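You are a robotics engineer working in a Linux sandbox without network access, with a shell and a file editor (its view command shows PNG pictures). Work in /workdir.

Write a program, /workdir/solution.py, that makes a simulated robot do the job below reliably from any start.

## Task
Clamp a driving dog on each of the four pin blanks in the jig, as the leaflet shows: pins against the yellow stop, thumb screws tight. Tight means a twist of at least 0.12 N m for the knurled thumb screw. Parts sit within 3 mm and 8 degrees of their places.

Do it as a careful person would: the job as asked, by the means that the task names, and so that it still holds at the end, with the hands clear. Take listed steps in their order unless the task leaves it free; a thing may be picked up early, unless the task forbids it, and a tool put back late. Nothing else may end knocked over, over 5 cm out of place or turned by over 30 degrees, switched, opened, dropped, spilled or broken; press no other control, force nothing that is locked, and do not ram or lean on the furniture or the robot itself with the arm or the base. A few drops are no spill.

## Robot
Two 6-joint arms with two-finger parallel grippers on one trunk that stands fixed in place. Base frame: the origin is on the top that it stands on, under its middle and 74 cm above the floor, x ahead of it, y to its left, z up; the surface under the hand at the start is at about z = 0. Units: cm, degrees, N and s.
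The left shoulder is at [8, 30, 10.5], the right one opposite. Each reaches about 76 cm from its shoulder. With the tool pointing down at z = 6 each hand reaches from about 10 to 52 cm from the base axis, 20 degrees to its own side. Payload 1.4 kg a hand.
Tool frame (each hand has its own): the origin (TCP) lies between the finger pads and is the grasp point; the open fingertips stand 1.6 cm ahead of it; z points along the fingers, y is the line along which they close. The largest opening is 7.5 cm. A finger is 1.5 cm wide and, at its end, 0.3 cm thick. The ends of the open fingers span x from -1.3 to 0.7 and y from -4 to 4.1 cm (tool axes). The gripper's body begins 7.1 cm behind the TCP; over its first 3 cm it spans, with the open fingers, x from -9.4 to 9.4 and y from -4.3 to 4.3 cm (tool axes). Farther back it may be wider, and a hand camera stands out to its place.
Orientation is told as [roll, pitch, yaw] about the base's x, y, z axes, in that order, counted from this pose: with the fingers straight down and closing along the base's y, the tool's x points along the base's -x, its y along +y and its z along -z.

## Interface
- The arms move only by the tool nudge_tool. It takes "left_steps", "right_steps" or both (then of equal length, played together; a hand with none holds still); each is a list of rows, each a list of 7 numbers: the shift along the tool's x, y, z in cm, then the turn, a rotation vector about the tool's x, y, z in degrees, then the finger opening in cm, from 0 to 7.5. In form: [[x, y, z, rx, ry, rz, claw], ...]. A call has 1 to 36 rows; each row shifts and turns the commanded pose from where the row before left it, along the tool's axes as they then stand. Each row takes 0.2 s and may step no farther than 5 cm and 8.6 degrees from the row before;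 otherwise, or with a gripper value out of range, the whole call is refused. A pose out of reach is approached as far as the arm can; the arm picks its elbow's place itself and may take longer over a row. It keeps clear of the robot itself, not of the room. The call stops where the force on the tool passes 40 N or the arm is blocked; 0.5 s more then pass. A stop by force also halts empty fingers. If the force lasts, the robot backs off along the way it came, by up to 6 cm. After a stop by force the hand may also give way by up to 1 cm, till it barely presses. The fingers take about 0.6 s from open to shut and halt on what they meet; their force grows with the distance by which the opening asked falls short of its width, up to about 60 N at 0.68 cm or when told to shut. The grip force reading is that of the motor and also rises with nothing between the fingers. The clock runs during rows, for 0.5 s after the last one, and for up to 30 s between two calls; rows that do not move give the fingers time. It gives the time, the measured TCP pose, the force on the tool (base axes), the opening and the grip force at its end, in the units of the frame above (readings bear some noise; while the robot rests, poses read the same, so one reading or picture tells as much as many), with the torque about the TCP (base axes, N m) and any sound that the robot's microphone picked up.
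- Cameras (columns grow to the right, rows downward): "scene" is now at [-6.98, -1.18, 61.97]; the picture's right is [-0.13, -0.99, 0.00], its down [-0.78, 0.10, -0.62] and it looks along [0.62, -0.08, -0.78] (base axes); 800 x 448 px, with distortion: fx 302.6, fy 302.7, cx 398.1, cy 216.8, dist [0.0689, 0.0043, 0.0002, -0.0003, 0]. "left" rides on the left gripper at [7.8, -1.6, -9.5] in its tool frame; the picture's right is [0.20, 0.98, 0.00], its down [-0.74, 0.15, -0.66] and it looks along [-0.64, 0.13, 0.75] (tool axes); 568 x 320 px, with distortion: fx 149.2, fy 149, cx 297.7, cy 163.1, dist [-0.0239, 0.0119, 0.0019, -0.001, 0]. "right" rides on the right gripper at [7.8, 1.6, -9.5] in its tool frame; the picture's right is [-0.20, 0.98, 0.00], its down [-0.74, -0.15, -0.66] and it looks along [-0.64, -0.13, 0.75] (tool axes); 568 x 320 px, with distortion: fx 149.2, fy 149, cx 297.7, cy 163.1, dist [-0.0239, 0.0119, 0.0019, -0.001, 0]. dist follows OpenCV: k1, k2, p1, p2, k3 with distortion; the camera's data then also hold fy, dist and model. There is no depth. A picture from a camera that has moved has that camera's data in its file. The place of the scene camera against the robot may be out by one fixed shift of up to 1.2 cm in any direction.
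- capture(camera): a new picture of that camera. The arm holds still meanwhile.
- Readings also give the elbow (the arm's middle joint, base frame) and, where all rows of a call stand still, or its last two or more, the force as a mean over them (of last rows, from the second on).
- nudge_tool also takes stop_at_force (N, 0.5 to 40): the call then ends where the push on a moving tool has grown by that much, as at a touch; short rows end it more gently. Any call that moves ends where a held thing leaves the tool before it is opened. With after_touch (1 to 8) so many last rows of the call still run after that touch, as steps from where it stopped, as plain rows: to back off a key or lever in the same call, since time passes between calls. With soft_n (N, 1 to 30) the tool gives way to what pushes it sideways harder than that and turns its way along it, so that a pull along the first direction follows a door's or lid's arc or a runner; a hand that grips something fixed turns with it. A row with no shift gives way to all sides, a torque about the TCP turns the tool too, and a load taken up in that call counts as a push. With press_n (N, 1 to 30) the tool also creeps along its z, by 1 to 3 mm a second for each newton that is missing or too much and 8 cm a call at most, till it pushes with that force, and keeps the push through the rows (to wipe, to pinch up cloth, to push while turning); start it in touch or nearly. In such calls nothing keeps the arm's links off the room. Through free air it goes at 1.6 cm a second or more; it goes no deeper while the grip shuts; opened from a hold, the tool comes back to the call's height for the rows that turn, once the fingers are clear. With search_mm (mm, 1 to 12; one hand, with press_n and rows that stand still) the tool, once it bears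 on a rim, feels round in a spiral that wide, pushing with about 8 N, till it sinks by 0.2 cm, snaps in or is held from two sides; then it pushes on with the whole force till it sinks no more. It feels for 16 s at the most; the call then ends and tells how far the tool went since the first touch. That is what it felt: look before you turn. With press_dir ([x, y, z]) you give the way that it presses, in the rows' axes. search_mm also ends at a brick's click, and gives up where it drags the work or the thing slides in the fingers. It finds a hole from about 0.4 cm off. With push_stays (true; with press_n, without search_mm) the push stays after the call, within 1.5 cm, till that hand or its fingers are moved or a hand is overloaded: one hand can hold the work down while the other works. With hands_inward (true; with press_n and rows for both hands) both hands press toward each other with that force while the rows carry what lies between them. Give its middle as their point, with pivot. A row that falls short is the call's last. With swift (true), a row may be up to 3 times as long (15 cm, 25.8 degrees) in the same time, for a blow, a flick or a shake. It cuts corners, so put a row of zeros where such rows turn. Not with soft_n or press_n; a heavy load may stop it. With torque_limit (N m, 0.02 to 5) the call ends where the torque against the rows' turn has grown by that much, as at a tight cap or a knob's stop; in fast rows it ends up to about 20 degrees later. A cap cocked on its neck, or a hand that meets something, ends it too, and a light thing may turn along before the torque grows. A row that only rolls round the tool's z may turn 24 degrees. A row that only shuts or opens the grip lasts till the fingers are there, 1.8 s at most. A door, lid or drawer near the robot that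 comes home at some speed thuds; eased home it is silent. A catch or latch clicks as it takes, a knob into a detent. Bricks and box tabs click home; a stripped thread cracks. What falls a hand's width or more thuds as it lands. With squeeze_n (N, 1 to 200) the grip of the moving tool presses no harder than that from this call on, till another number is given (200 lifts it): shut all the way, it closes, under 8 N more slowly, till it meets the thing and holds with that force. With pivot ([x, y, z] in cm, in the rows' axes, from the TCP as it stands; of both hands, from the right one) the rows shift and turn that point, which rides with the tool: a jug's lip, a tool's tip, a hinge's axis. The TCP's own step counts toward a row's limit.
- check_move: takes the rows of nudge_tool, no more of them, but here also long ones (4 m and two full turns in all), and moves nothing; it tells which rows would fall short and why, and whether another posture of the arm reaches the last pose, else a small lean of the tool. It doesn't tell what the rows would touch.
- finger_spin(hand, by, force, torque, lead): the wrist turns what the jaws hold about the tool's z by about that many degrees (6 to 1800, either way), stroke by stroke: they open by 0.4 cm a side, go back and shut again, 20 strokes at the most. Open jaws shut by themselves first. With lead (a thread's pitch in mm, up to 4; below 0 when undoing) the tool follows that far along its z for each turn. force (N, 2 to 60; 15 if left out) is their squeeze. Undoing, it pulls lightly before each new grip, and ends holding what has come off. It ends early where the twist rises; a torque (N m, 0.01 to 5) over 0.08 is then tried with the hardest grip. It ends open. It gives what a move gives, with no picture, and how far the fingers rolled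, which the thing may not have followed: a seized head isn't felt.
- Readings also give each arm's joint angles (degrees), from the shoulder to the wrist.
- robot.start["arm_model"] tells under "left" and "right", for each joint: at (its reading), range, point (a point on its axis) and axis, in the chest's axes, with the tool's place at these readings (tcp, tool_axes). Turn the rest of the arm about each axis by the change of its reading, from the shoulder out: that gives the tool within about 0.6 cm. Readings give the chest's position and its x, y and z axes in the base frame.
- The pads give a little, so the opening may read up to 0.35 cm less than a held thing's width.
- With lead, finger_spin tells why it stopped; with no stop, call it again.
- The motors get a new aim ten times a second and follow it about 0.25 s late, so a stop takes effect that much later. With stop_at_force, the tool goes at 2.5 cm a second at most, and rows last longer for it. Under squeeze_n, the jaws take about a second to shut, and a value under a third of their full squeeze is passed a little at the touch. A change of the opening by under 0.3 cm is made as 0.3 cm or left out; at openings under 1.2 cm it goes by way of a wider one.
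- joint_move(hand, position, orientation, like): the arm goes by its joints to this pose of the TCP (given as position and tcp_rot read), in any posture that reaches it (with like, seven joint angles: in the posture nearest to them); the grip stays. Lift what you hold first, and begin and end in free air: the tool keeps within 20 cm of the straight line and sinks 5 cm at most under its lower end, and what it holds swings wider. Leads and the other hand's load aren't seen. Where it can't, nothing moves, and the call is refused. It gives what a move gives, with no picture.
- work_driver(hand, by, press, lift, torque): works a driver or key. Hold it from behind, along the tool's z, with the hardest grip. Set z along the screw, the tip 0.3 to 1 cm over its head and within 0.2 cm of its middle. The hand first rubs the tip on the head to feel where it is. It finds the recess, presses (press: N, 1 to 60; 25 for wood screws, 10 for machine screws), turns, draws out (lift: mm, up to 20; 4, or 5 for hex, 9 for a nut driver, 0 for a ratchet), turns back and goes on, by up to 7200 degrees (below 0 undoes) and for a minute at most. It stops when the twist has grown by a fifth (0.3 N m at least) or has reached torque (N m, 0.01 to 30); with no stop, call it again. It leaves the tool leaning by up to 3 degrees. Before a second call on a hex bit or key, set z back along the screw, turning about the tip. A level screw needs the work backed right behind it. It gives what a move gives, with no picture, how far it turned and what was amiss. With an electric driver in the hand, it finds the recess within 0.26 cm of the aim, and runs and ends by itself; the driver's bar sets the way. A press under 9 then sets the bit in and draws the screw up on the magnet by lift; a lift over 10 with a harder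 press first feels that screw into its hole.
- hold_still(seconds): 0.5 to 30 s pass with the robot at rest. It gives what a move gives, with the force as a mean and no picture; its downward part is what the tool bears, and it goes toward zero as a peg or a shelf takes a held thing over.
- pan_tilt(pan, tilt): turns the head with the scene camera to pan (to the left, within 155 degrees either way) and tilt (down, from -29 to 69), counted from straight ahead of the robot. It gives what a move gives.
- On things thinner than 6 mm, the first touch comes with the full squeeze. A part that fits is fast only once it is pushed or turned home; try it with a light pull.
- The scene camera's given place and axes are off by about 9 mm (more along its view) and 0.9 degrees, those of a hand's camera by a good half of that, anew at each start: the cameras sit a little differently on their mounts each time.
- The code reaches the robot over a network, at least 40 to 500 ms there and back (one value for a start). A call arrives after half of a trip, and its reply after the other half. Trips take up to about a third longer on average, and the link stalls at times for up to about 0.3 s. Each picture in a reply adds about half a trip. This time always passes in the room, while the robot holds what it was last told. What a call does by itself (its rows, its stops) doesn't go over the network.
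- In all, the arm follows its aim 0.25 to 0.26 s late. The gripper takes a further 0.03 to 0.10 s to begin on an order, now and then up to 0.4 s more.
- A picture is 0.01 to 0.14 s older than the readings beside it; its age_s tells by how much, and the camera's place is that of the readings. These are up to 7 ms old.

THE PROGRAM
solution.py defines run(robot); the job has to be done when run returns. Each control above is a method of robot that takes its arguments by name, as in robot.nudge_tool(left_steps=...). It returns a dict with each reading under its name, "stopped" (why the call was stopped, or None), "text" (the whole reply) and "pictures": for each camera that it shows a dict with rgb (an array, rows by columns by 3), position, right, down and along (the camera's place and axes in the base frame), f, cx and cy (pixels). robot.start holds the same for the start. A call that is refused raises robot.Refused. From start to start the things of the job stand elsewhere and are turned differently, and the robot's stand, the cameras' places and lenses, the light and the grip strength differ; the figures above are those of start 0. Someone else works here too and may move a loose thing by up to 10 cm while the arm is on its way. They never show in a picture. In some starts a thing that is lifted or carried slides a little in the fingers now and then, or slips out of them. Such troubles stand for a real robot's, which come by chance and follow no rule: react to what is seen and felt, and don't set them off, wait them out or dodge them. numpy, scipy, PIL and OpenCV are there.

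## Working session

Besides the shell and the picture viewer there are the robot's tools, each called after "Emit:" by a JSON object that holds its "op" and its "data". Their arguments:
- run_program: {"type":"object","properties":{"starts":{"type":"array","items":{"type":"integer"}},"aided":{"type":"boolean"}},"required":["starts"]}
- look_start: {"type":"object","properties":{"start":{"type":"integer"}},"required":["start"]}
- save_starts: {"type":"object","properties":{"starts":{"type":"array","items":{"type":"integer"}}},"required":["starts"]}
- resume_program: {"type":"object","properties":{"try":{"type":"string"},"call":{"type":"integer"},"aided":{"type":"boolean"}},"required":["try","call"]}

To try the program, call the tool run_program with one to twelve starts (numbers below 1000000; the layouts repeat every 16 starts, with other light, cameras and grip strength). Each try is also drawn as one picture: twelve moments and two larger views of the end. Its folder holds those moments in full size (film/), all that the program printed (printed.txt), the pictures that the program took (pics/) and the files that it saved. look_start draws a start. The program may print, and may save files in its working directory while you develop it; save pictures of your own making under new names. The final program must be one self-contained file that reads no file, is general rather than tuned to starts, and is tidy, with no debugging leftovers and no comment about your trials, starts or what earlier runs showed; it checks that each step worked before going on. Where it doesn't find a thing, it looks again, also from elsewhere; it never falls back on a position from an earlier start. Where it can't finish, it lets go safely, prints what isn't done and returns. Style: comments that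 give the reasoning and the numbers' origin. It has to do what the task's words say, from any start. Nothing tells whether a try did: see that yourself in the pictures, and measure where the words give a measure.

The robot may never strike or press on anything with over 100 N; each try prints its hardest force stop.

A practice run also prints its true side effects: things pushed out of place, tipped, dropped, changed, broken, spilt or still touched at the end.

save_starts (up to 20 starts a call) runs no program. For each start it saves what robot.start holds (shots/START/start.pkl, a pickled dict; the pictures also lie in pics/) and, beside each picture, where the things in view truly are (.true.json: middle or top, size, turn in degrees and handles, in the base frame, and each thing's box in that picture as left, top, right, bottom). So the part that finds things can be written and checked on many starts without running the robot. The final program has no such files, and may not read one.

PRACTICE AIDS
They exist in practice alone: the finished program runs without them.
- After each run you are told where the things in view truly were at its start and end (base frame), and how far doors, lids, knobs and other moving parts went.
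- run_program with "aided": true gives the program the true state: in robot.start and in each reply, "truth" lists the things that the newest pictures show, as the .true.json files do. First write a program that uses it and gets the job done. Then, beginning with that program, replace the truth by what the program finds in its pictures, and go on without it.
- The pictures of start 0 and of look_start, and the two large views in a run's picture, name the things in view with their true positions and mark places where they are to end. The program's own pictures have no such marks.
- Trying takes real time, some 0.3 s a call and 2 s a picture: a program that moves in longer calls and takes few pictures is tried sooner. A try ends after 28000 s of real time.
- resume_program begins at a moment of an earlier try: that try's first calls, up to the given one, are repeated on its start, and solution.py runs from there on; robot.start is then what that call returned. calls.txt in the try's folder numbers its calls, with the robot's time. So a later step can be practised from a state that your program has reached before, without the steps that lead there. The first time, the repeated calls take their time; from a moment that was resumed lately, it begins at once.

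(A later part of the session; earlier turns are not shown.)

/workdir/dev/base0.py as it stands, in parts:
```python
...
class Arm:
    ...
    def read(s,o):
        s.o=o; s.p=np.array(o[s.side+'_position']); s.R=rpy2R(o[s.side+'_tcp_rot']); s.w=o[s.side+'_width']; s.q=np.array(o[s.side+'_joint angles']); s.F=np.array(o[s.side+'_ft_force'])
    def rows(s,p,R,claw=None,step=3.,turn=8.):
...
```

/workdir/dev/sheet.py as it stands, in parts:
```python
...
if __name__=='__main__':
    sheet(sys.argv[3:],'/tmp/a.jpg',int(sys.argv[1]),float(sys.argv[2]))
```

```bash
cd /workdir/dev; cat > vis0.py <<'EOF'
import numpy as np, cv2, pickle, json, glob
from scipy.spatial.transform import Rotation as Rot
def rv(v): return cv2.Rodrigues(np.radians(np.asarray(v,float)))[0]
def lg(R): return np.degrees(Rot.from_matrix(R).as_rotvec())
def T(p=(0,0,0),R=None):
    M=np.eye(4); M[:3,3]=p
    if R is not None: M[:3,:3]=R
    return M
def inv(M): return T(-M[:3,:3].T@M[:3,3],M[:3,:3].T)
def app(M,P): return np.asarray(P)@M[:3,:3].T+M[:3,3]
def D(x): return T(x[:3],rv(x[3:6]))
def unD(M): return np.r_[M[:3,3],lg(M[:3,:3])]
R0=np.diag([-1.,1,-1])
def rpy2R(a): return Rot.from_euler('xyz',a,degrees=True).as_matrix()@R0
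class Cam:
    def __init__(s,d):
        s.rgb=d['rgb']; s.h,s.w=s.rgb.shape[:2]; s.f=np.array([d['f'],d['fy']]); s.c=np.array([d['cx'],d['cy']]); s.k=np.array(d['dist'],float)
        R=np.c_[d['right'],d['down'],d['along']]; u,_,v=np.linalg.svd(R); s.given=T(d['position'],u@v)
        s.img=np.asarray(s.rgb,np.float32); s.block=None
    def pix(s,P):
        z=np.maximum(P[...,2],1e-3); x=P[...,0]/z; y=P[...,1]/z; r=np.minimum(x*x+y*y,9); k=s.k
        g=1+r*(k[0]+r*(k[1]+r*k[4]))
        return np.stack([x*g+2*k[2]*x*y+k[3]*(r+2*x*x),y*g+k[2]*(r+2*y*y)+2*k[3]*x*y],-1)*s.f+s.c
    def ray(s,uv):
        K=np.array([[s.f[0],0,s.c[0]],[0,s.f[1],s.c[1]],[0,0,1]])
        p=cv2.undistortPointsIter(np.array(uv,float).reshape(-1,1,2),K,s.k,None,None,(3,40,1e-6))[:,0]
        return np.c_[p,np.ones(len(p))]
def prism(poly,a,b,axis=2,smooth=False,skip=(),solid=True,top=None):
    """convex polygon (ccw) extruded from a to b along axis"""
    poly=np.array(poly,float); n=len(poly); o=[(axis+1)%3,(axis+2)%3]
    V=np.zeros((2*n,3)); V[:n,o]=poly; V[n:,o]=poly if top is None else top; V[:n,axis]=a; V[n:,axis]=b
    N=np.zeros((n+2,3)); e=np.roll(V[:n],-1,0)-V[:n]; N[:n]=np.cross(e,V[n:]-V[:n]); N[n,axis]=-1; N[n+1,axis]=1
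    N/=np.linalg.norm(N,axis=1)[:,None]
    d=np.r_[(N[:n]*V[:n]).sum(1),-a,b]
    E=[]
    for i in range(n):
        j=(i+1)%n
        if ('a',i) not in skip and 'a' not in skip: E.append((V[i],V[j],N[i],N[n],0))
        if ('b',i) not in skip and 'b' not in skip: E.append((V[n+i],V[n+j],N[i],N[n+1],0))
        if ('s',i) not in skip and 's' not in skip: E.append((V[i],V[n+i],N[i-1 if i else n-1],N[i],smooth))
    return dict(E=E,N=N if solid else None,d=d)
def box(x0,x1,y0,y1,z0,z1,**k): return prism([(x0,y0),(x1,y0),(x1,y1),(x0,y1)],z0,z1,**k)
def circ(c,r,n=24):
    t=(np.arange(n)+.5)*2*np.pi/n; return np.c_[c[0]+r*np.cos(t),c[1]+r*np.sin(t)]
def cyl(c,r,a,b,axis=2,n=24,**k): return prism(circ(c,r,n),a,b,axis,smooth=True,**k)
def ring(c,r,z,axis=2,up=1,n=16):
    P=np.zeros((n,3)); P[:,[(axis+1)%3,(axis+2)%3]]=circ(c,r*1.013,n); P[:,axis]=z; N=np.zeros(3); N[axis]=up
    return dict(E=[(P[i-1],P[i],N,N,0) for i in range(n)],N=None)
class Model:
    def __init__(s,parts):
        E=[e for p in parts for e in p['E']]
        s.A,s.B,s.n1,s.n2=[np.array([e[i] for e in E]) for i in range(4)]; s.sm=np.array([e[4] for e in E],bool)
        s.part=np.array([i for i,p in enumerate(parts) for e in p['E']])
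        S=[p for p in parts if p['N'] is not None]
        s.N=np.vstack([p['N'] for p in S]); s.d=np.concatenate([p['d'] for p in S]); s.i0=np.cumsum([0]+[len(p['d']) for p in S])[:-1]
    def hides(s,C,P,grow=-0.03):
        num=s.d+grow-s.N@C; den=(P-C)@s.N.T; den[np.abs(den)<1e-9]=1e-9; t=num/den
        tin=np.maximum.reduceat(np.where(den<0,t,0),s.i0,1); tout=np.minimum.reduceat(np.where(den>0,t,1),s.i0,1)
        return (tin<tout).any(1)
    def sample(s,cam,M,gap=3.,margin=3):
        C=inv(M)[:3,3]; v=C-(s.A+s.B)/2; f1=(v*s.n1).sum(1)>0; f2=(v*s.n2).sum(1)>0
        e=np.flatnonzero(np.where(s.sm,f1^f2,f1|f2))
        L=np.linalg.norm(s.B[e]-s.A[e],axis=1); n=np.ceil(L/0.15).astype(int)
        e=np.repeat(e,n); t=np.concatenate([(np.arange(k)+.5)/k for k in n]); dl=np.repeat(L/n,n)
        P=s.A[e]+t[:,None]*(s.B[e]-s.A[e]); U=s.B[e]-s.A[e]; U/=np.linalg.norm(U,axis=1)[:,None]
        Q=app(M,P); uv=cam.pix(Q); tg=(cam.pix(app(M,P+U*.01))-uv)*100; l=np.linalg.norm(tg,axis=1)+1e-9
        ok=(Q[:,2]>1)&(uv>margin).all(1)&(uv<[cam.w-1-margin,cam.h-1-margin]).all(1)
        c=np.floor(np.cumsum(np.where(ok,l*dl,0))/gap); ok&=np.diff(c,prepend=0)>0
        i=np.flatnonzero(ok); i=i[~s.hides(C,P[i])]
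        if cam.block is not None: i=i[~cam.block[np.rint(uv[i,1]).astype(int),np.rint(uv[i,0]).astype(int)]]
        tg=tg[i]/l[i,None]
        return dict(e=e[i],t=t[i],P=P[i],uv=uv[i],n=np.c_[-tg[:,1],tg[:,0]],tg=tg)
def profile(cam,S,reach,step=.5):
    o=np.arange(-reach-1,reach+1.01,step); acc=0
    for a in (-1,0,1):
        g=(S['uv']+a*S['tg'])[:,None]+o[None,:,None]*S['n'][:,None]
        acc=acc+cv2.remap(cam.img,g.astype(np.float32),None,cv2.INTER_CUBIC,borderMode=cv2.BORDER_REPLICATE)/3
    return o,acc
def measure(cam,S,reach,sig):
    o,p=profile(cam,S,reach)
    g=np.linalg.norm(p[:,2:]-p[:,:-2],axis=2); o=o[1:-1]
    pk=(g[:,1:-1]>=g[:,:-2])&(g[:,1:-1]>g[:,2:])
    sub=.25*(g[:,2:]-g[:,:-2])/np.maximum(2*g[:,1:-1]-g[:,2:]-g[:,:-2],1e-6); off=o[1:-1]+sub
    st=g[:,1:-1]**2/(g[:,1:-1]**2+12**2)
    sc=pk*st*np.exp(-.5*(np.where(pk,off,0)/sig)**2); j=sc.argmax(1); r=np.arange(len(j))
    return np.where(pk[r,j],off[r,j],0),st[r,j]*pk[r,j]
def fit(cam,model,M,sched=(6,6,4,4,3,2,2,1.5,1.5),prior=None):
    for reach in sched:
        S=model.sample(cam,M); off,w=measure(cam,S,np.ceil(reach),reach*.7)
        Q=app(M,S['P']); c=Q.mean(0)
        J=np.stack([((cam.pix(app(T(c)@D(np.eye(6)[k]*1e-3)@T(-c),Q))-S['uv'])*S['n']).sum(1)*1e3 for k in range(6)],1)
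        x=np.zeros(6)
        for it in range(6):
            r=off-J@x; W=w/(1+(r/(reach*(.6 if it<2 else .3)))**2)**2
            x=np.linalg.solve((J.T*W)@J+np.eye(6)*.5,(J.T*W)@off)
        M=T(c)@D(x)@T(-c)@M
    return M,float((w*(abs(off-J@x)<.7)).mean())
def draw(cam,items,s=2,crop=None,flip=True):
    im=cv2.resize(np.ascontiguousarray(cam.rgb[...,::-1]),None,fx=s,fy=s,interpolation=cv2.INTER_CUBIC)
    for model,M,*col in items:
        for u in model.sample(cam,M,gap=max(1.,4/s))['uv']:
            cv2.circle(im,tuple(np.rint(((u+.5)*s-.5)*16).astype(int)),12,col[0] if col else (0,0,255),-1,cv2.LINE_AA,4)
    if crop: x,y,w,h=crop; im=im[max(0,y*s):(y+h)*s,max(0,x*s):(x+w)*s]
    return im[::-1,::-1].copy() if flip and cam.h==320 else im
def load(path):
    d=json.load(open(path[:-4]+'.json')); d['rgb']=cv2.imread(path)[...,::-1].copy(); return Cam(d)
def tile(ims,cols,out='/tmp/a.jpg'):
    h=max(i.shape[0] for i in ims); w=max(i.shape[1] for i in ims)
    ims=[np.pad(i,((0,h-i.shape[0]),(0,w-i.shape[1]),(0,0))) for i in ims]
    while len(ims)%cols: ims.append(np.zeros_like(ims[0]))
    cv2.imwrite(out,np.vstack([np.hstack(ims[r:r+cols]) for r in range(0,len(ims),cols)]),[1,90])
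# jig frame: origin on the table under the middle of the hole row, x toward the stop, y along the row
JP=dict(pitch=7.2,px0=-13.8,px1=2.8,py=16.2,pz=.6,rx0=-1.2,rx1=1.2,ry=13.4,rz=3.2,sx0=1.6,sx1=2.4,sy=13.4,sz=6.4,cx0=.75,cx1=1.05,cy=1.5,cz=3.5,hr=.35,
  v1=-4.0,v2=-11.4,vt=.6,vw=1.5,vi=1.25,vz=5.4,vb=4.2,bx0=-12.2,bx1=.2,by=15.)
def jig(p=JP):
    g=type('g',(),p); P=[box(g.px0,g.px1,-g.py,g.py,0,g.pz,skip=('a','s')),box(g.rx0,g.rx1,-g.ry,g.ry,g.pz,g.rz),box(g.sx0,g.sx1,-g.sy,g.sy,g.pz,g.sz)]
    for k in range(4):
        y=(k-1.5)*g.pitch
        P+=[box(g.cx0,g.cx1,y-g.cy,y+g.cy,g.rz,g.cz),box(-g.cx1,-g.cx0,y-g.cy,y+g.cy,g.rz,g.cz),ring((0,y),g.hr,g.rz)]
        for x in (g.v1,g.v2):
            P.append(prism([(y,g.pz),(y+g.vw,g.pz),(y+g.vw,g.vz),(y+g.vi,g.vz),(y,g.vb)],x-g.vt,x+g.vt,0,skip=(('a',4),('b',4),('s',0))))
            P.append(prism([(y-g.vw,g.pz),(y,g.pz),(y,g.vb),(y-g.vi,g.vz),(y-g.vw,g.vz)],x-g.vt,x+g.vt,0,skip=(('a',1),('b',1),('s',1),('s',2))))
    return Model(P)
def darkblock(cam):
    g=cam.img; m=((g.max(2)<75)&(g.max(2)-g.min(2)<11)).astype(np.uint8)
    z=np.zeros_like(m); z[125:,180:415]=1; m=cv2.morphologyEx(m*z,cv2.MORPH_OPEN,np.ones((3,3),np.uint8))
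    m[235:,190:410]=1
    n,l=cv2.connectedComponents(m); cam.block=cv2.dilate((l==l[300,300]).astype(np.uint8),np.ones((7,7),np.uint8))>0
EOF
cat > /tmp/m.py <<'EOF'
import sys; sys.path.insert(0,'/workdir/dev')
from vis0 import *
J=jig()
W=T((38.0,-17.6,0),rv((0,0,1)))
c=load('/workdir/shots/4/pics/000_scene.png')
M,q=fit(c,J,inv(c.given)@W); print(q,unD(c.given@M))
ims=[draw(c,[(J,M)],4,(400,140,200,120))]
W=T((36.1,-16.9,0),rv((0,0,1)))
for n in (15,20,22,25,27):
    c=load(f'/workdir/runs/003_start4/pics/{n:03d}_right.png'); darkblock(c)
    M0=inv(c.given)@W
    best=max((fit(c,J,D([0,0,0,a,b,0])@M0) for a in (-4,0,4) for b in (-4,0,4)),key=lambda t:t[1])
    M,q=best;print(n,q,unD(c.given@M).round(2))
    ims.append(draw(c,[(J,M)],2,(80,0,400,240)))
tile(ims,2)
EOF
time python3 /tmp/m.py
```

```text
0.6232119202613831 [ 38.02035354 -17.46238489   0.1699585   -0.34208699  -0.14178774
   0.84695672]
15 0.29302236437797546 [ 37.44 -18.86   1.46  -3.57  -4.3   -0.6 ]
20 0.3252410888671875 [ 36.06 -18.36   0.11  -3.31  -1.26  -0.35]
22 0.34285974502563477 [ 35.13 -15.82   0.75  -1.46  -0.9    0.8 ]
25 0.3844355642795563 [ 36.49 -16.86  -0.05  -1.8   -3.53   1.03]
27 0.3581959903240204 [ 36.83 -16.34  -0.6   -0.57  -2.3    1.31]
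real	0m11.647s
user	0m19.941s
sys	0m1.174s
```

View /tmp/a.jpg

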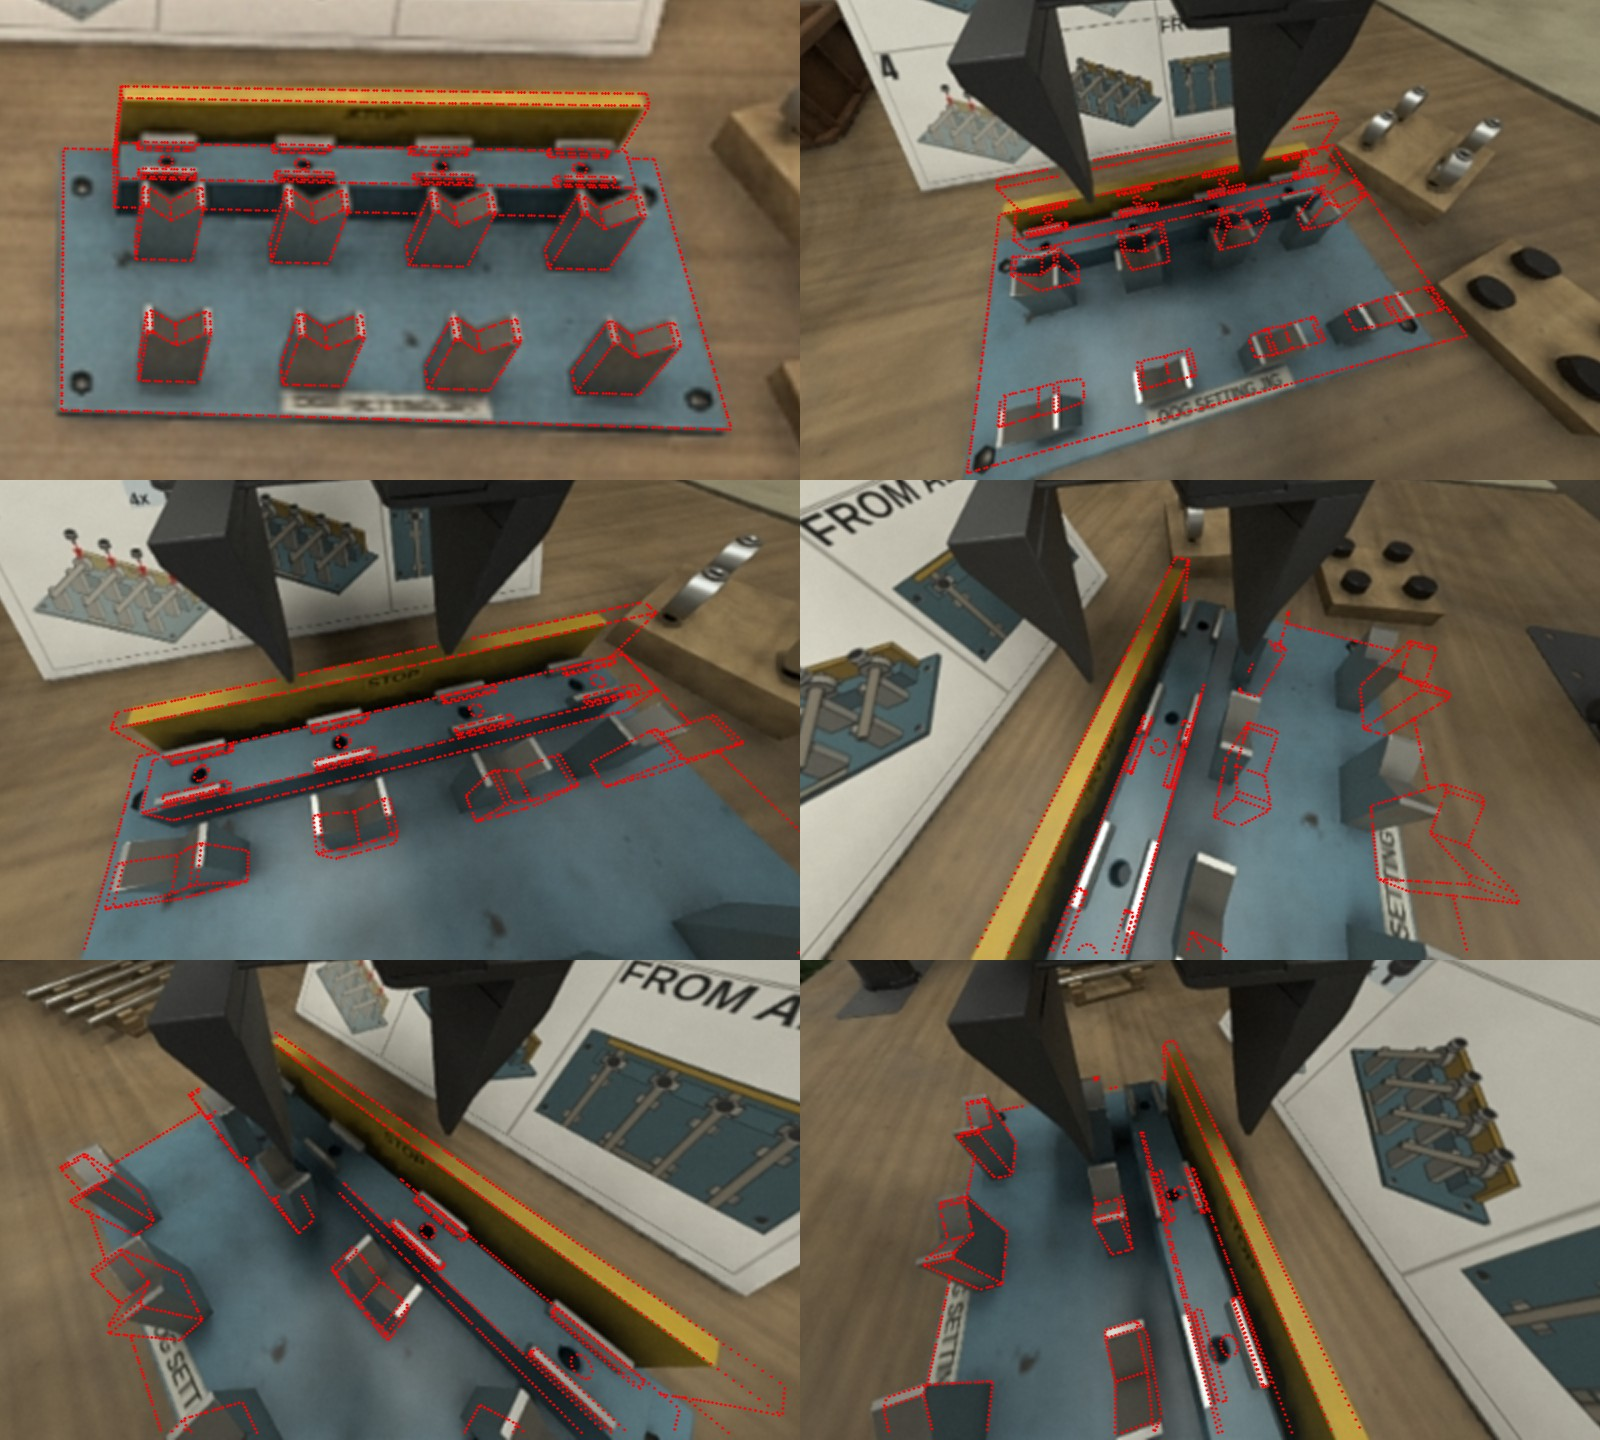

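```bash
cd /workdir/dev; cat >> vis0.py <<'EOF'
def cast(model,C,Dr):
    num=model.d-model.N@C; den=Dr@model.N.T; den[np.abs(den)<1e-9]=1e-9; t=num/den
    tin=np.maximum.reduceat(np.where(den<0,t,0),model.i0,1); tout=np.minimum.reduceat(np.where(den>0,t,1e4),model.i0,1)
    tin[tin>=tout]=1e4; k=tin.argmin(1); t=tin[np.arange(len(k)),k]
    return t,np.where(t<1e4,k,-1)
def colours(cam):
    g=cv2.GaussianBlur(cam.img,(0,0),1); R,G,B=g[...,0],g[...,1],g[...,2]; s=R+G+B+30
    blue=np.clip(((B+G)/2-R)/s*40,0,1); yel=np.clip((((R+G)/2-B)/s-.14)*20,0,1)*np.clip(((G-B)/(R-B+1e-3)-.62)*10,0,1)
    return np.dstack([blue,yel])
def coarse(cam,M,J,lab,sched=(16,16,16,12,12,8,8,8,5,5,5),st=4):
    gy,gx=np.mgrid[(st-1)/2:cam.h:st,(st-1)/2:cam.w:st]; sh=gx.shape
    rays=cam.ray(np.c_[gx.ravel(),gy.ravel()])
    obs=cv2.resize(colours(cam),sh[::-1],interpolation=cv2.INTER_AREA)
    free=np.ones(sh,np.float32) if cam.block is None else cv2.resize((~cam.block).astype(np.float32),sh[::-1],interpolation=cv2.INTER_AREA)
    for sg in sched:
        I=inv(M); C=I[:3,3]; Dr=rays@I[:3,:3].T; t,k=cast(J,C,Dr)
        ren=lab[k].reshape(*sh,2).astype(np.float32)
        near=cv2.dilate((k>=0).reshape(sh).astype(np.uint8),np.ones((int(sg/st*2)*2+1,)*2,np.uint8))*free
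        t=np.where(k>=0,t,np.clip(-C[2]/np.minimum(Dr[:,2],-1e-3),0,80))
        Q=rays*t[:,None]; c=Q[k>=0].mean(0); uv=cam.pix(Q)
        gy_,gx_=np.gradient(cv2.GaussianBlur(ren,(0,0),.7),axis=(0,1))
        bl=lambda a: cv2.GaussianBlur((a*near[...,None]).astype(np.float32),(0,0),sg/st).ravel()
        A=[]
        for j in range(6):
            fl=((cam.pix(app(T(c)@D(np.eye(6)[j]*1e-3)@T(-c),Q))-uv)*1e3/st).reshape(*sh,2)
            A.append(-bl(gx_*fl[...,:1]+gy_*fl[...,1:]))
        A=np.array(A).T; r=bl(obs-ren); H=A.T@A
        x=np.linalg.solve(H+np.diag(np.diag(H))*.01+np.eye(6)*.02,A.T@r)
        M=T(c)@D(x)@T(-c)@M
    return M
JLAB=np.array([[1,0],[1,0],[0,1]]+[[.3,0]]*24+[[0,0]],float)
EOF
cat > /tmp/m.py <<'EOF'
import sys; sys.path.insert(0,'/workdir/dev')
from vis0 import *
J=jig()
ims=[]
W=T((36.1,-16.9,0),rv((0,0,1)))
for n in (15,18,20,22,25,27,29,32,34):
    c=load(f'/workdir/runs/003_start4/pics/{n:03d}_right.png'); darkblock(c)
    M0=coarse(c,inv(c.given)@W,J,JLAB)
    M,q=fit(c,J,M0);print(n,q,unD(c.given@M0).round(2),unD(c.given@M).round(2))
    ims.append(draw(c,[(J,M)],1,))
ims.append(np.dstack([colours(c)*255,c.block*255]).astype(np.uint8)[::-1,::-1])
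tile(ims,3)
EOF
export OPENBLAS_NUM_THREADS=1; time python3 /tmp/m.py
```

```text
15 0.38028427958488464 [ 37.11 -17.9   -1.39  -0.34  -1.56   1.47] [ 36.91 -17.93  -1.78  -0.09   1.23   1.3 ]
18 0.31942489743232727 [ 37.21 -17.8   -1.15  -0.51  -1.33   1.18] [ 37.05 -17.76  -1.51  -0.86   1.47   1.2 ]
20 0.2647591531276703 [ 36.83 -17.64  -0.99  -3.17  -1.07  -1.27] [ 36.7  -18.01  -0.8   -1.87  -1.88  -0.43]
22 0.2862697243690491 [ 35.97 -17.89   0.77  -1.01 -10.39  -0.05] [ 35.87 -17.83   0.56   0.16  -6.89   0.99]
25 0.3688812553882599 [ 37.4  -16.52  -0.48   4.26 -10.85   4.13] [ 37.28 -16.69  -0.5   -0.14  -8.28   1.89]
27 0.2569056451320648 [ 36.95 -16.88   0.86   0.46 -10.03   3.66] [ 36.99 -16.96   1.64  -0.59 -11.07   1.64]
29 0.3075416386127472 [ 36.44 -16.31  -0.82  -2.08   1.32  -1.79] [ 36.48 -16.17  -0.33  -1.31  -2.23   1.6 ]
32 0.30209702253341675 [ 36.86 -18.21  -0.95   0.56   0.52   1.09] [ 36.7  -17.94  -1.37   0.09   2.22   1.77]
34 0.42084041237831116 [ 36.34 -18.16  -0.85   0.78   0.66   1.45] [ 36.36 -17.96  -1.1   -0.31   0.46   1.39]
real	0m13.949s
user	0m10.967s
sys	0m2.971s
```

View /tmp/a.jpg

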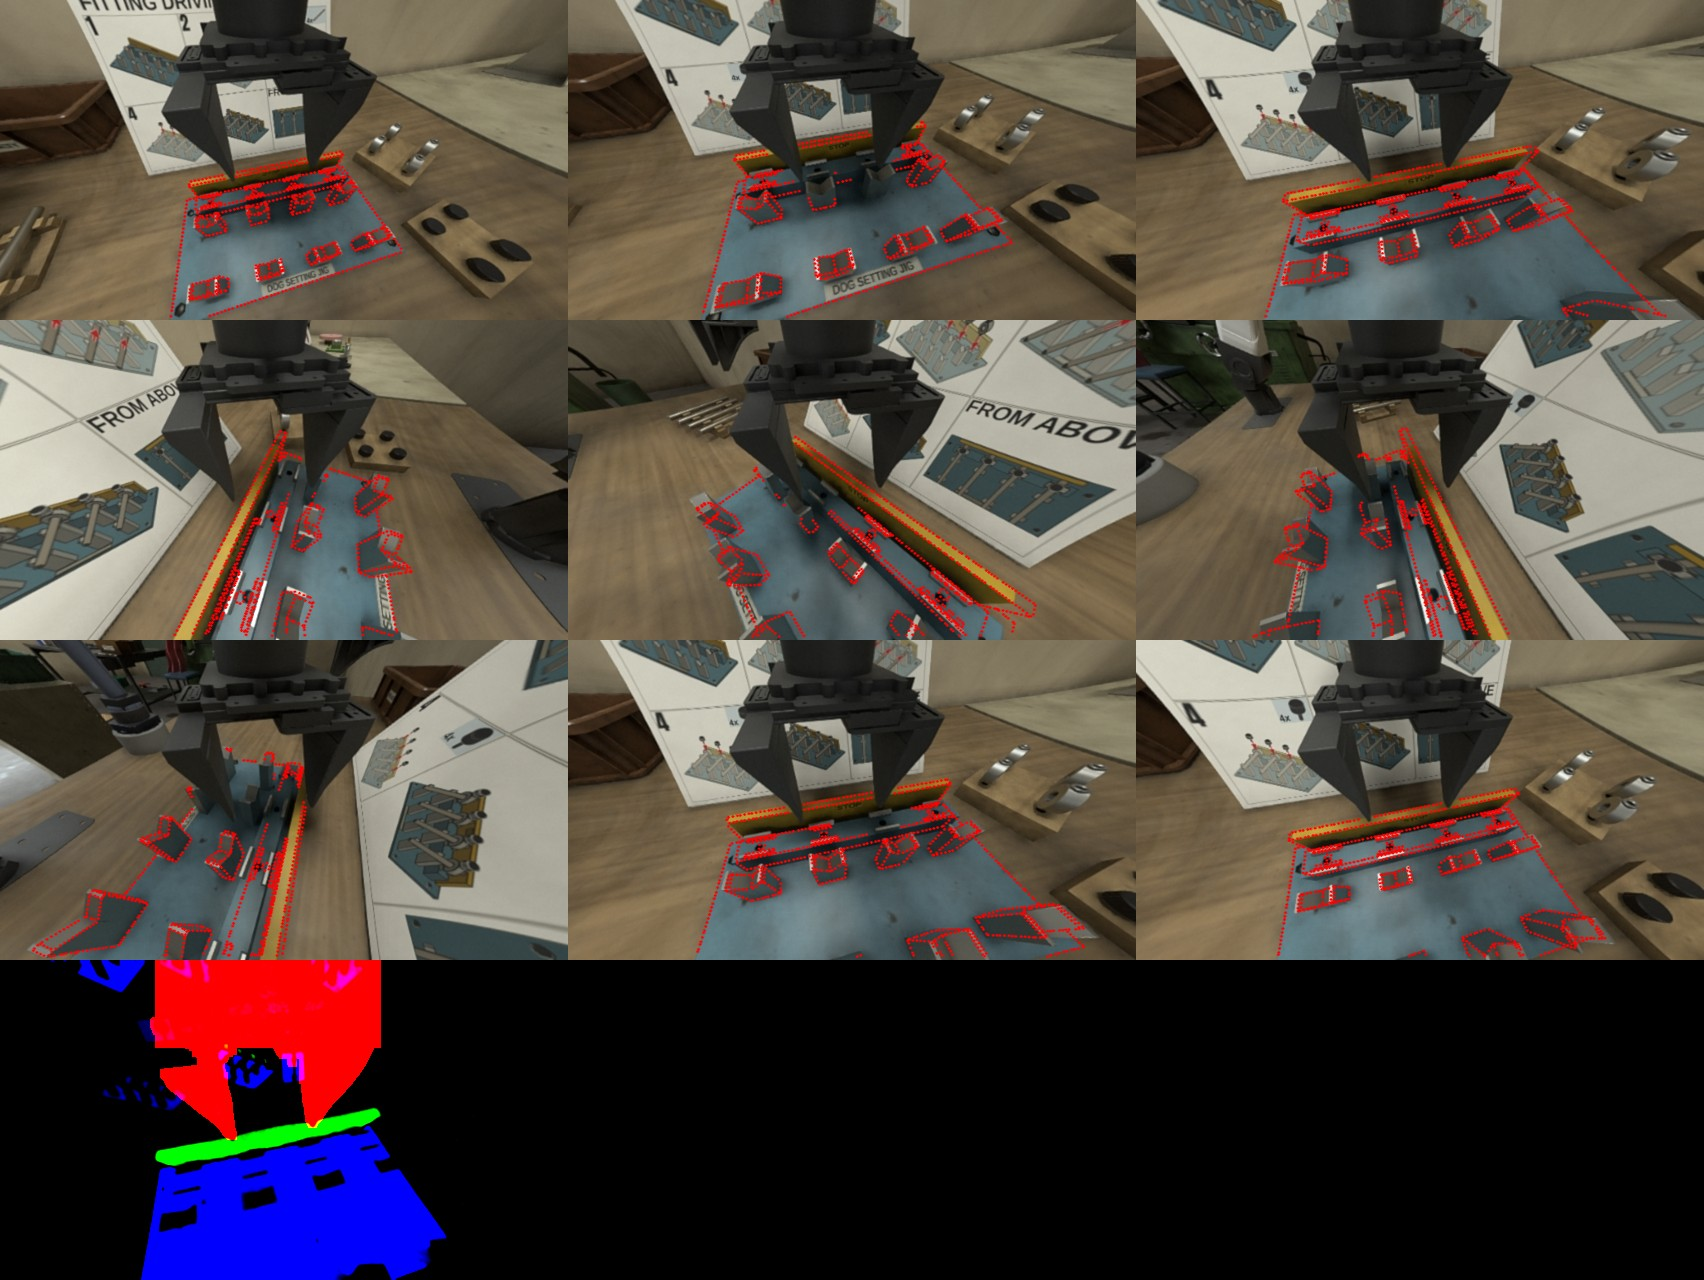

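```bash
cd /workdir/dev; cat > ba.py <<'EOF'
from vis0 import *
def ba(build,p,free,views,sched=(3,3,2,2,1.5,1.5),pw=3.,verbose=True):
    """views: list of [cam,M]; refines p[free] and the poses together"""
    p=dict(p); n=len(free)
    for reach in sched:
        m=build(p); ms=[build({**p,k:p[k]+1e-3}) for k in free]; data=[]
        for cam,M in views:
            S=m.sample(cam,M); off,w=measure(cam,S,np.ceil(reach),reach*.7); Q=app(M,S['P']); c=Q.mean(0)
            J=[((cam.pix(app(T(c)@D(np.eye(6)[k]*1e-3)@T(-c),Q))-S['uv'])*S['n']).sum(1)*1e3 for k in range(6)]
            e,t=S['e'],S['t'][:,None]
            G=[((cam.pix(app(M,q.A[e]+t*(q.B[e]-q.A[e])))-S['uv'])*S['n']).sum(1)*1e3 for q in ms]
            data.append([np.array(J).T,np.array(G).T,off,w,c,np.zeros(6)])
        y=np.zeros(n)
        for it in range(6):
            H=np.eye(n)*pw; b=np.zeros(n); keep=[]
            for d in data:
                J,G,off,w,c,x=d; r=off-J@x-G@y; W=w/(1+(r/(reach*(.6 if it<2 else .35)))**2)**2
                A=np.linalg.inv((J.T*W)@J+np.eye(6)*.5); B=(J.T*W)@G; a=(J.T*W)@off
                H+=(G.T*W)@G-B.T@A@B; b+=(G.T*W)@off-B.T@A@a; keep.append((A,B,a))
            y=np.linalg.solve(H,b)
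            for d,(A,B,a) in zip(data,keep): d[5]=A@(a-B@y)
        for k,v in zip(free,y): p[k]+=v
        for v,d in zip(views,data): v[1]=T(d[4])@D(d[5])@T(-d[4])@v[1]
    q=[float((d[3]*(abs(d[2]-d[0]@d[5]-d[1]@y)<.7)).mean()) for d in data]
    if verbose: print({k:round(float(v),3) for k,v in p.items()}); print(np.round(q,2))
    return p,q
EOF
cat > /tmp/m.py <<'EOF'
import sys; sys.path.insert(0,'/workdir/dev')
from ba import *
J=jig(); views=[]
for i in range(16):
    c=load(f'/workdir/shots/{i}/pics/000_scene.png')
    if i in (3,6,12): continue
    W=T((45,-6,0),rv((0,0,-90))) if i in (0,2,14,15) else T((37,-16,0))
    M0=coarse(c,inv(c.given)@W,J,JLAB,st=4,sched=(24,24,16,16,12,12,8,8,5,5))
    M,q=fit(c,J,M0); print(i,round(q,2),unD(c.given@M).round(1))
    if q>.45: views.append([c,M])
W=T((36.8,-17.8,-1),rv((0,0,1)))
hv=[]
for n in (15,18,20,32,34):
    c=load(f'/workdir/runs/003_start4/pics/{n:03d}_right.png'); darkblock(c)
    M,q=fit(c,J,inv(c.given)@W); hv.append([c,M])
free=[k for k in JP if k not in('pitch','pz','bx0','bx1','by')]
p,q=ba(jig,JP,free,views+hv,sched=(4,4,3,3,3,2,2,2,1.5,1.5))
J=jig(p); hv=[]
for n in (15,18,20,22,25,27,29,32,34):
    c=load(f'/workdir/runs/003_start4/pics/{n:03d}_right.png'); darkblock(c)
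    rng=np.random.default_rng(0)
    M,q=max((fit(c,J,inv(c.given)@W@D(rng.normal(0,1,6)*[.5,.7,.5,1,1,1])) for k in range(10)),key=lambda t:t[1]); hv.append([c,M]); print(n,round(q,2),unD(c.given@M).round(2))
p,q=ba(jig,p,free,views+hv)
pickle.dump((p,views,hv),open('/tmp/jig.pkl','wb'))
J=jig(p)
tile([draw(hv[k][0],[(J,hv[k][1])],3,(130,0,290,190)) for k in (2,3,4,5)],2)
EOF
export OPENBLAS_NUM_THREADS=1; time python3 /tmp/m.py
```

```text
0 0.6 [ 43.8  -5.2   0.5  -0.8   0.3 -89.4]
1 0.66 [ 37.7 -17.7   0.1   0.3  -0.3   0.4]
2 0.53 [ 46.9  -4.7  -1.4  -1.3  -3.  -90.2]
4 0.62 [ 38.  -17.4   0.2  -0.4  -0.1   0.8]
5 0.66 [ 35.5 -17.7   0.8   0.6   0.5  -0. ]
7 0.63 [ 36.9 -18.5  -1.5   0.3   1.   -0.4]
8 0.58 [ 37.  -17.5  -1.2  -0.1   0.7   0.2]
9 0.71 [ 38.  -16.7  -1.    0.5   1.5   0.7]
10 0.68 [ 38.4 -18.2  -2.1  -0.4   1.1   0.9]
11 0.74 [ 37.3 -16.7  -0.7   0.4   0.6   0.2]
13 0.76 [ 37.8 -17.6  -0.6   0.3   0.2   0. ]
14 0.67 [ 42.9  -7.    1.4   0.1   0.  -90.2]
15 0.61 [ 42.8  -6.1  -0.7  -2.2  -1.4 -90. ]
{'pitch': 7.2, 'px0': -13.433, 'px1': 3.105, 'py': 16.319, 'pz': 0.6, 'rx0': -1.477, 'rx1': 1.0, 'ry': 13.337, 'rz': 3.892, 'sx0': 1.938, 'sx1': 2.935, 'sy': 13.315, 'sz': 6.284, 'cx0': 0.985, 'cx1': 0.974, 'cy': 1.51, 'cz': 3.933, 'hr': 0.531, 'v1': -3.748, 'v2': -11.137, 'vt': 0.716, 'vw': 1.541, 'vi': 1.27, 'vz': 5.94, 'vb': 4.683, 'bx0': -12.2, 'bx1': 0.2, 'by': 15.0}
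[0.8  0.84 0.82 0.82 0.85 0.86 0.81 0.85 0.81 0.86 0.88 0.86 0.74 0.64
 0.66 0.6  0.59 0.73]
15 0.64 [ 36.51 -17.95  -1.73  -0.81   1.06   1.36]
18 0.66 [ 36.68 -17.81  -1.53  -0.72   0.9    1.27]
20 0.6 [ 36.47 -18.    -1.34  -0.77   1.09   1.17]
22 0.68 [ 35.29 -18.14  -1.63  -0.76   1.55   0.92]
25 0.58 [ 36.61 -16.69  -1.34  -0.73   0.92   1.64]
27 0.65 [ 36.4  -16.39  -1.3   -0.66   1.12   1.63]
29 0.36 [ 35.75 -17.63  -1.36   3.05   1.28   0.9 ]
32 0.58 [ 36.55 -17.92  -1.36  -0.79   0.92   0.96]
34 0.73 [ 36.   -17.95  -1.36  -0.54   1.4    1.24]
{'pitch': 7.2, 'px0': -13.443, 'px1': 3.078, 'py': 16.325, 'pz': 0.6, 'rx0': -1.489, 'rx1': 0.98, 'ry': 13.341, 'rz': 3.895, 'sx0': 1.948, 'sx1': 2.928, 'sy': 13.349, 'sz': 6.266, 'cx0': 0.958, 'cx1': 0.948, 'cy': 1.476, 'cz': 3.934, 'hr': 0.529, 'v1': -3.767, 'v2': -11.159, 'vt': 0.714, 'vw': 1.539, 'vi': 1.273, 'vz': 5.949, 'vb': 4.703, 'bx0': -12.2, 'bx1': 0.2, 'by': 15.0}
[0.79 0.83 0.82 0.82 0.86 0.86 0.81 0.85 0.8  0.85 0.87 0.85 0.73 0.61
 0.67 0.61 0.67 0.63 0.66 0.36 0.58 0.69]
real	1m2.002s
user	0m50.662s
sys	0m11.289s
```

View /tmp/a.jpg

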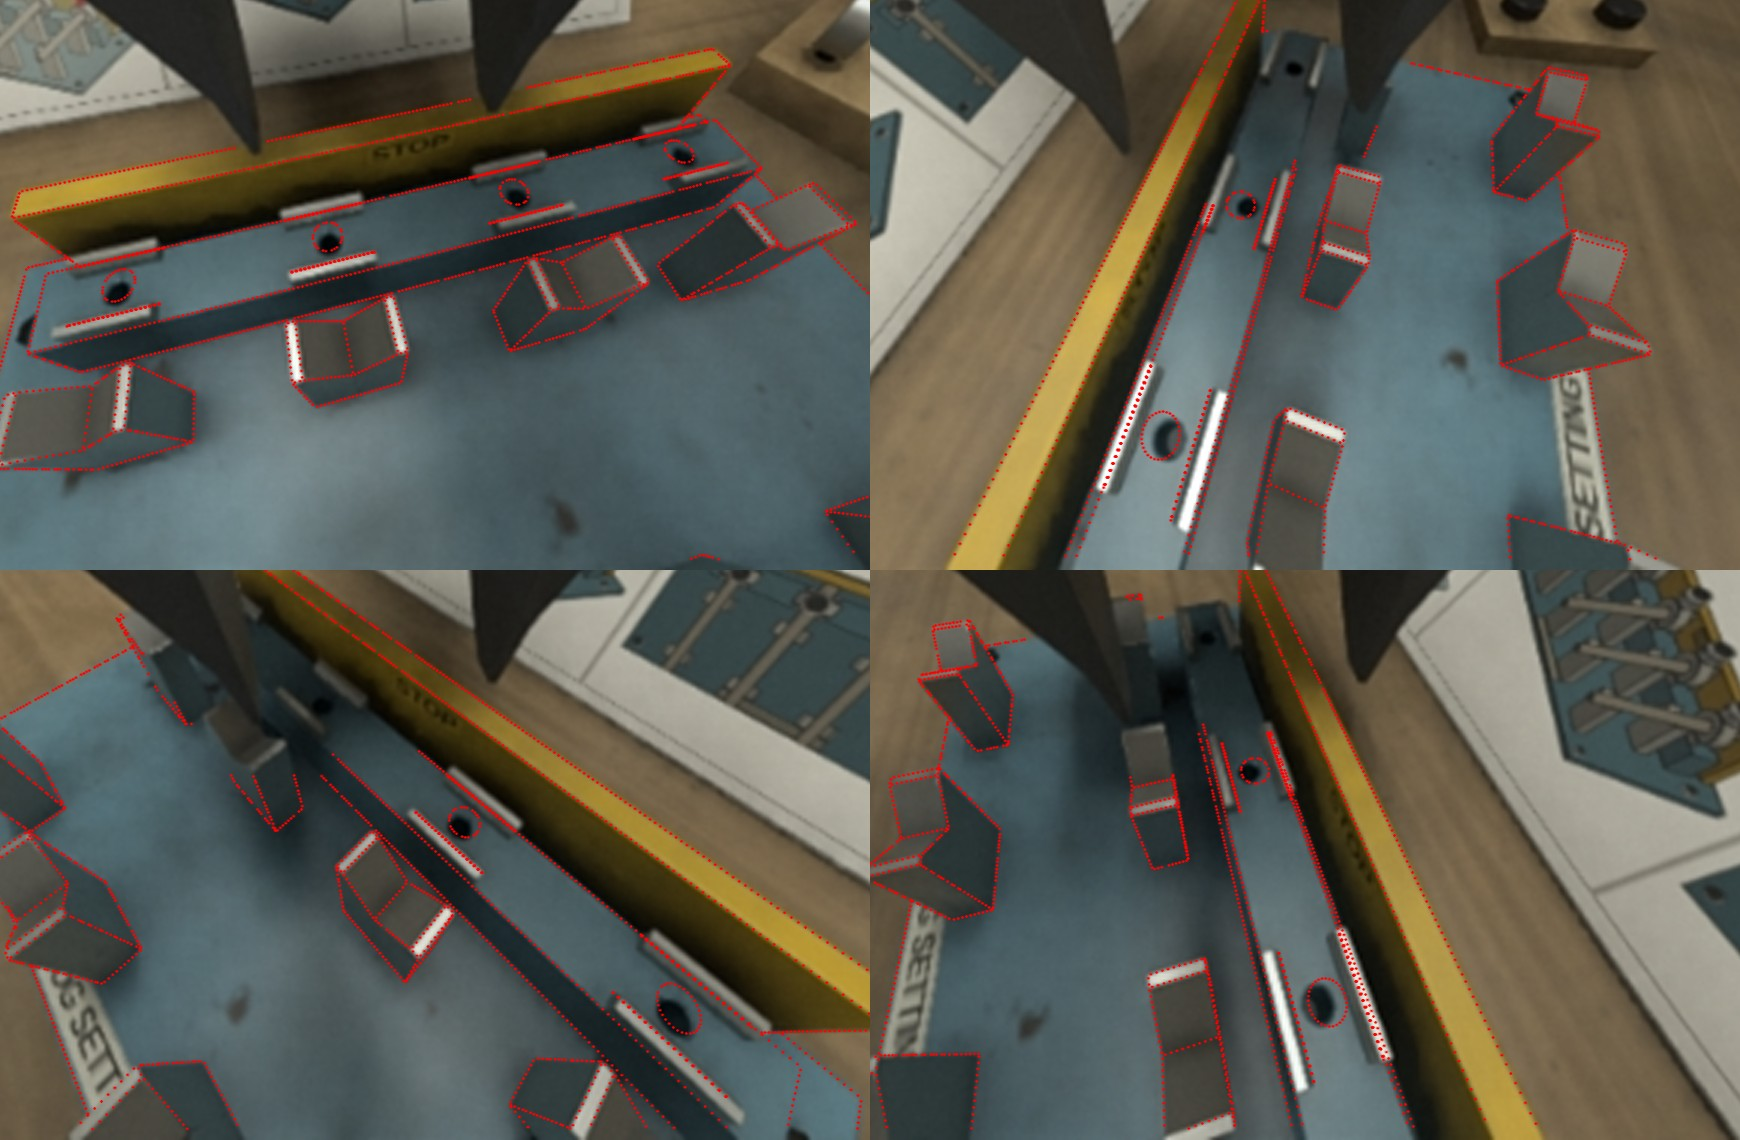

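```bash
cd /workdir/dev; cat > /tmp/m.py <<'EOF'
import sys; sys.path.insert(0,'/workdir/dev')
from ba import *
p,views,hv=pickle.load(open('/tmp/jig.pkl','rb'))
s=7/7.2
for k in ('px0','px1','rx0','rx1','sx0','sx1','v1','v2'): p[k]+=.23
p={k:v*s for k,v in p.items()}
p.update(cx0=.8,cx1=1.1,cz=p['rz']+.4,hr=.37)
for v in views+hv:
    v[1]=v[1]@T((-.23,0,0)); v[1][:3,3]*=s
del hv[6]
free=[k for k in JP if k not in('pitch','pz','bx0','bx1','by')]
p,q=ba(jig,p,free,hv,sched=(2,2,2,1.5,1.5,1.5,1,1))
for c,M in hv: print(unD(c.given@M).round(2))
pickle.dump((p,views,hv),open('/workdir/dev/jig.pkl','wb'))
J=jig(p)
tile([draw(hv[k][0],[(J,hv[k][1])],6,cr) for k,cr in ((3,(240,20,140,100)),(5,(200,20,140,100)),(2,(260,60,140,90)),(4,(180,30,140,90)))],2)
EOF
export OPENBLAS_NUM_THREADS=1; time python3 /tmp/m.py
```

```text
{'pitch': 7.0, 'px0': -12.617, 'px1': 3.335, 'py': 15.855, 'pz': 0.583, 'rx0': -1.111, 'rx1': 1.292, 'ry': 12.986, 'rz': 3.767, 'sx0': 2.245, 'sx1': 3.199, 'sy': 12.981, 'sz': 6.052, 'cx0': 0.819, 'cx1': 1.083, 'cy': 1.389, 'cz': 4.445, 'hr': 0.378, 'v1': -3.318, 'v2': -10.51, 'vt': 0.696, 'vw': 1.495, 'vi': 1.24, 'vz': 5.761, 'vb': 4.49, 'bx0': -11.861, 'bx1': 0.194, 'by': 14.583}
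[0.66 0.66 0.69 0.74 0.71 0.7  0.68 0.68]
[ 35.84 -17.87  -0.95  -0.84   1.09   1.34]
[ 36.02 -17.73  -0.94  -0.72   0.87   1.26]
[ 35.97 -17.91  -0.78  -0.74   1.09   1.18]
[ 34.91 -18.05  -1.07  -0.8    1.46   0.93]
[ 36.12 -16.85  -0.78  -0.73   0.88   1.62]
[ 36.   -16.5   -0.73  -0.56   0.97   1.54]
[ 36.   -17.84  -0.8   -0.78   0.95   0.96]
[ 35.56 -17.87  -0.73  -0.54   1.4    1.25]
real	0m5.268s
user	0m3.185s
sys	0m2.115s
```

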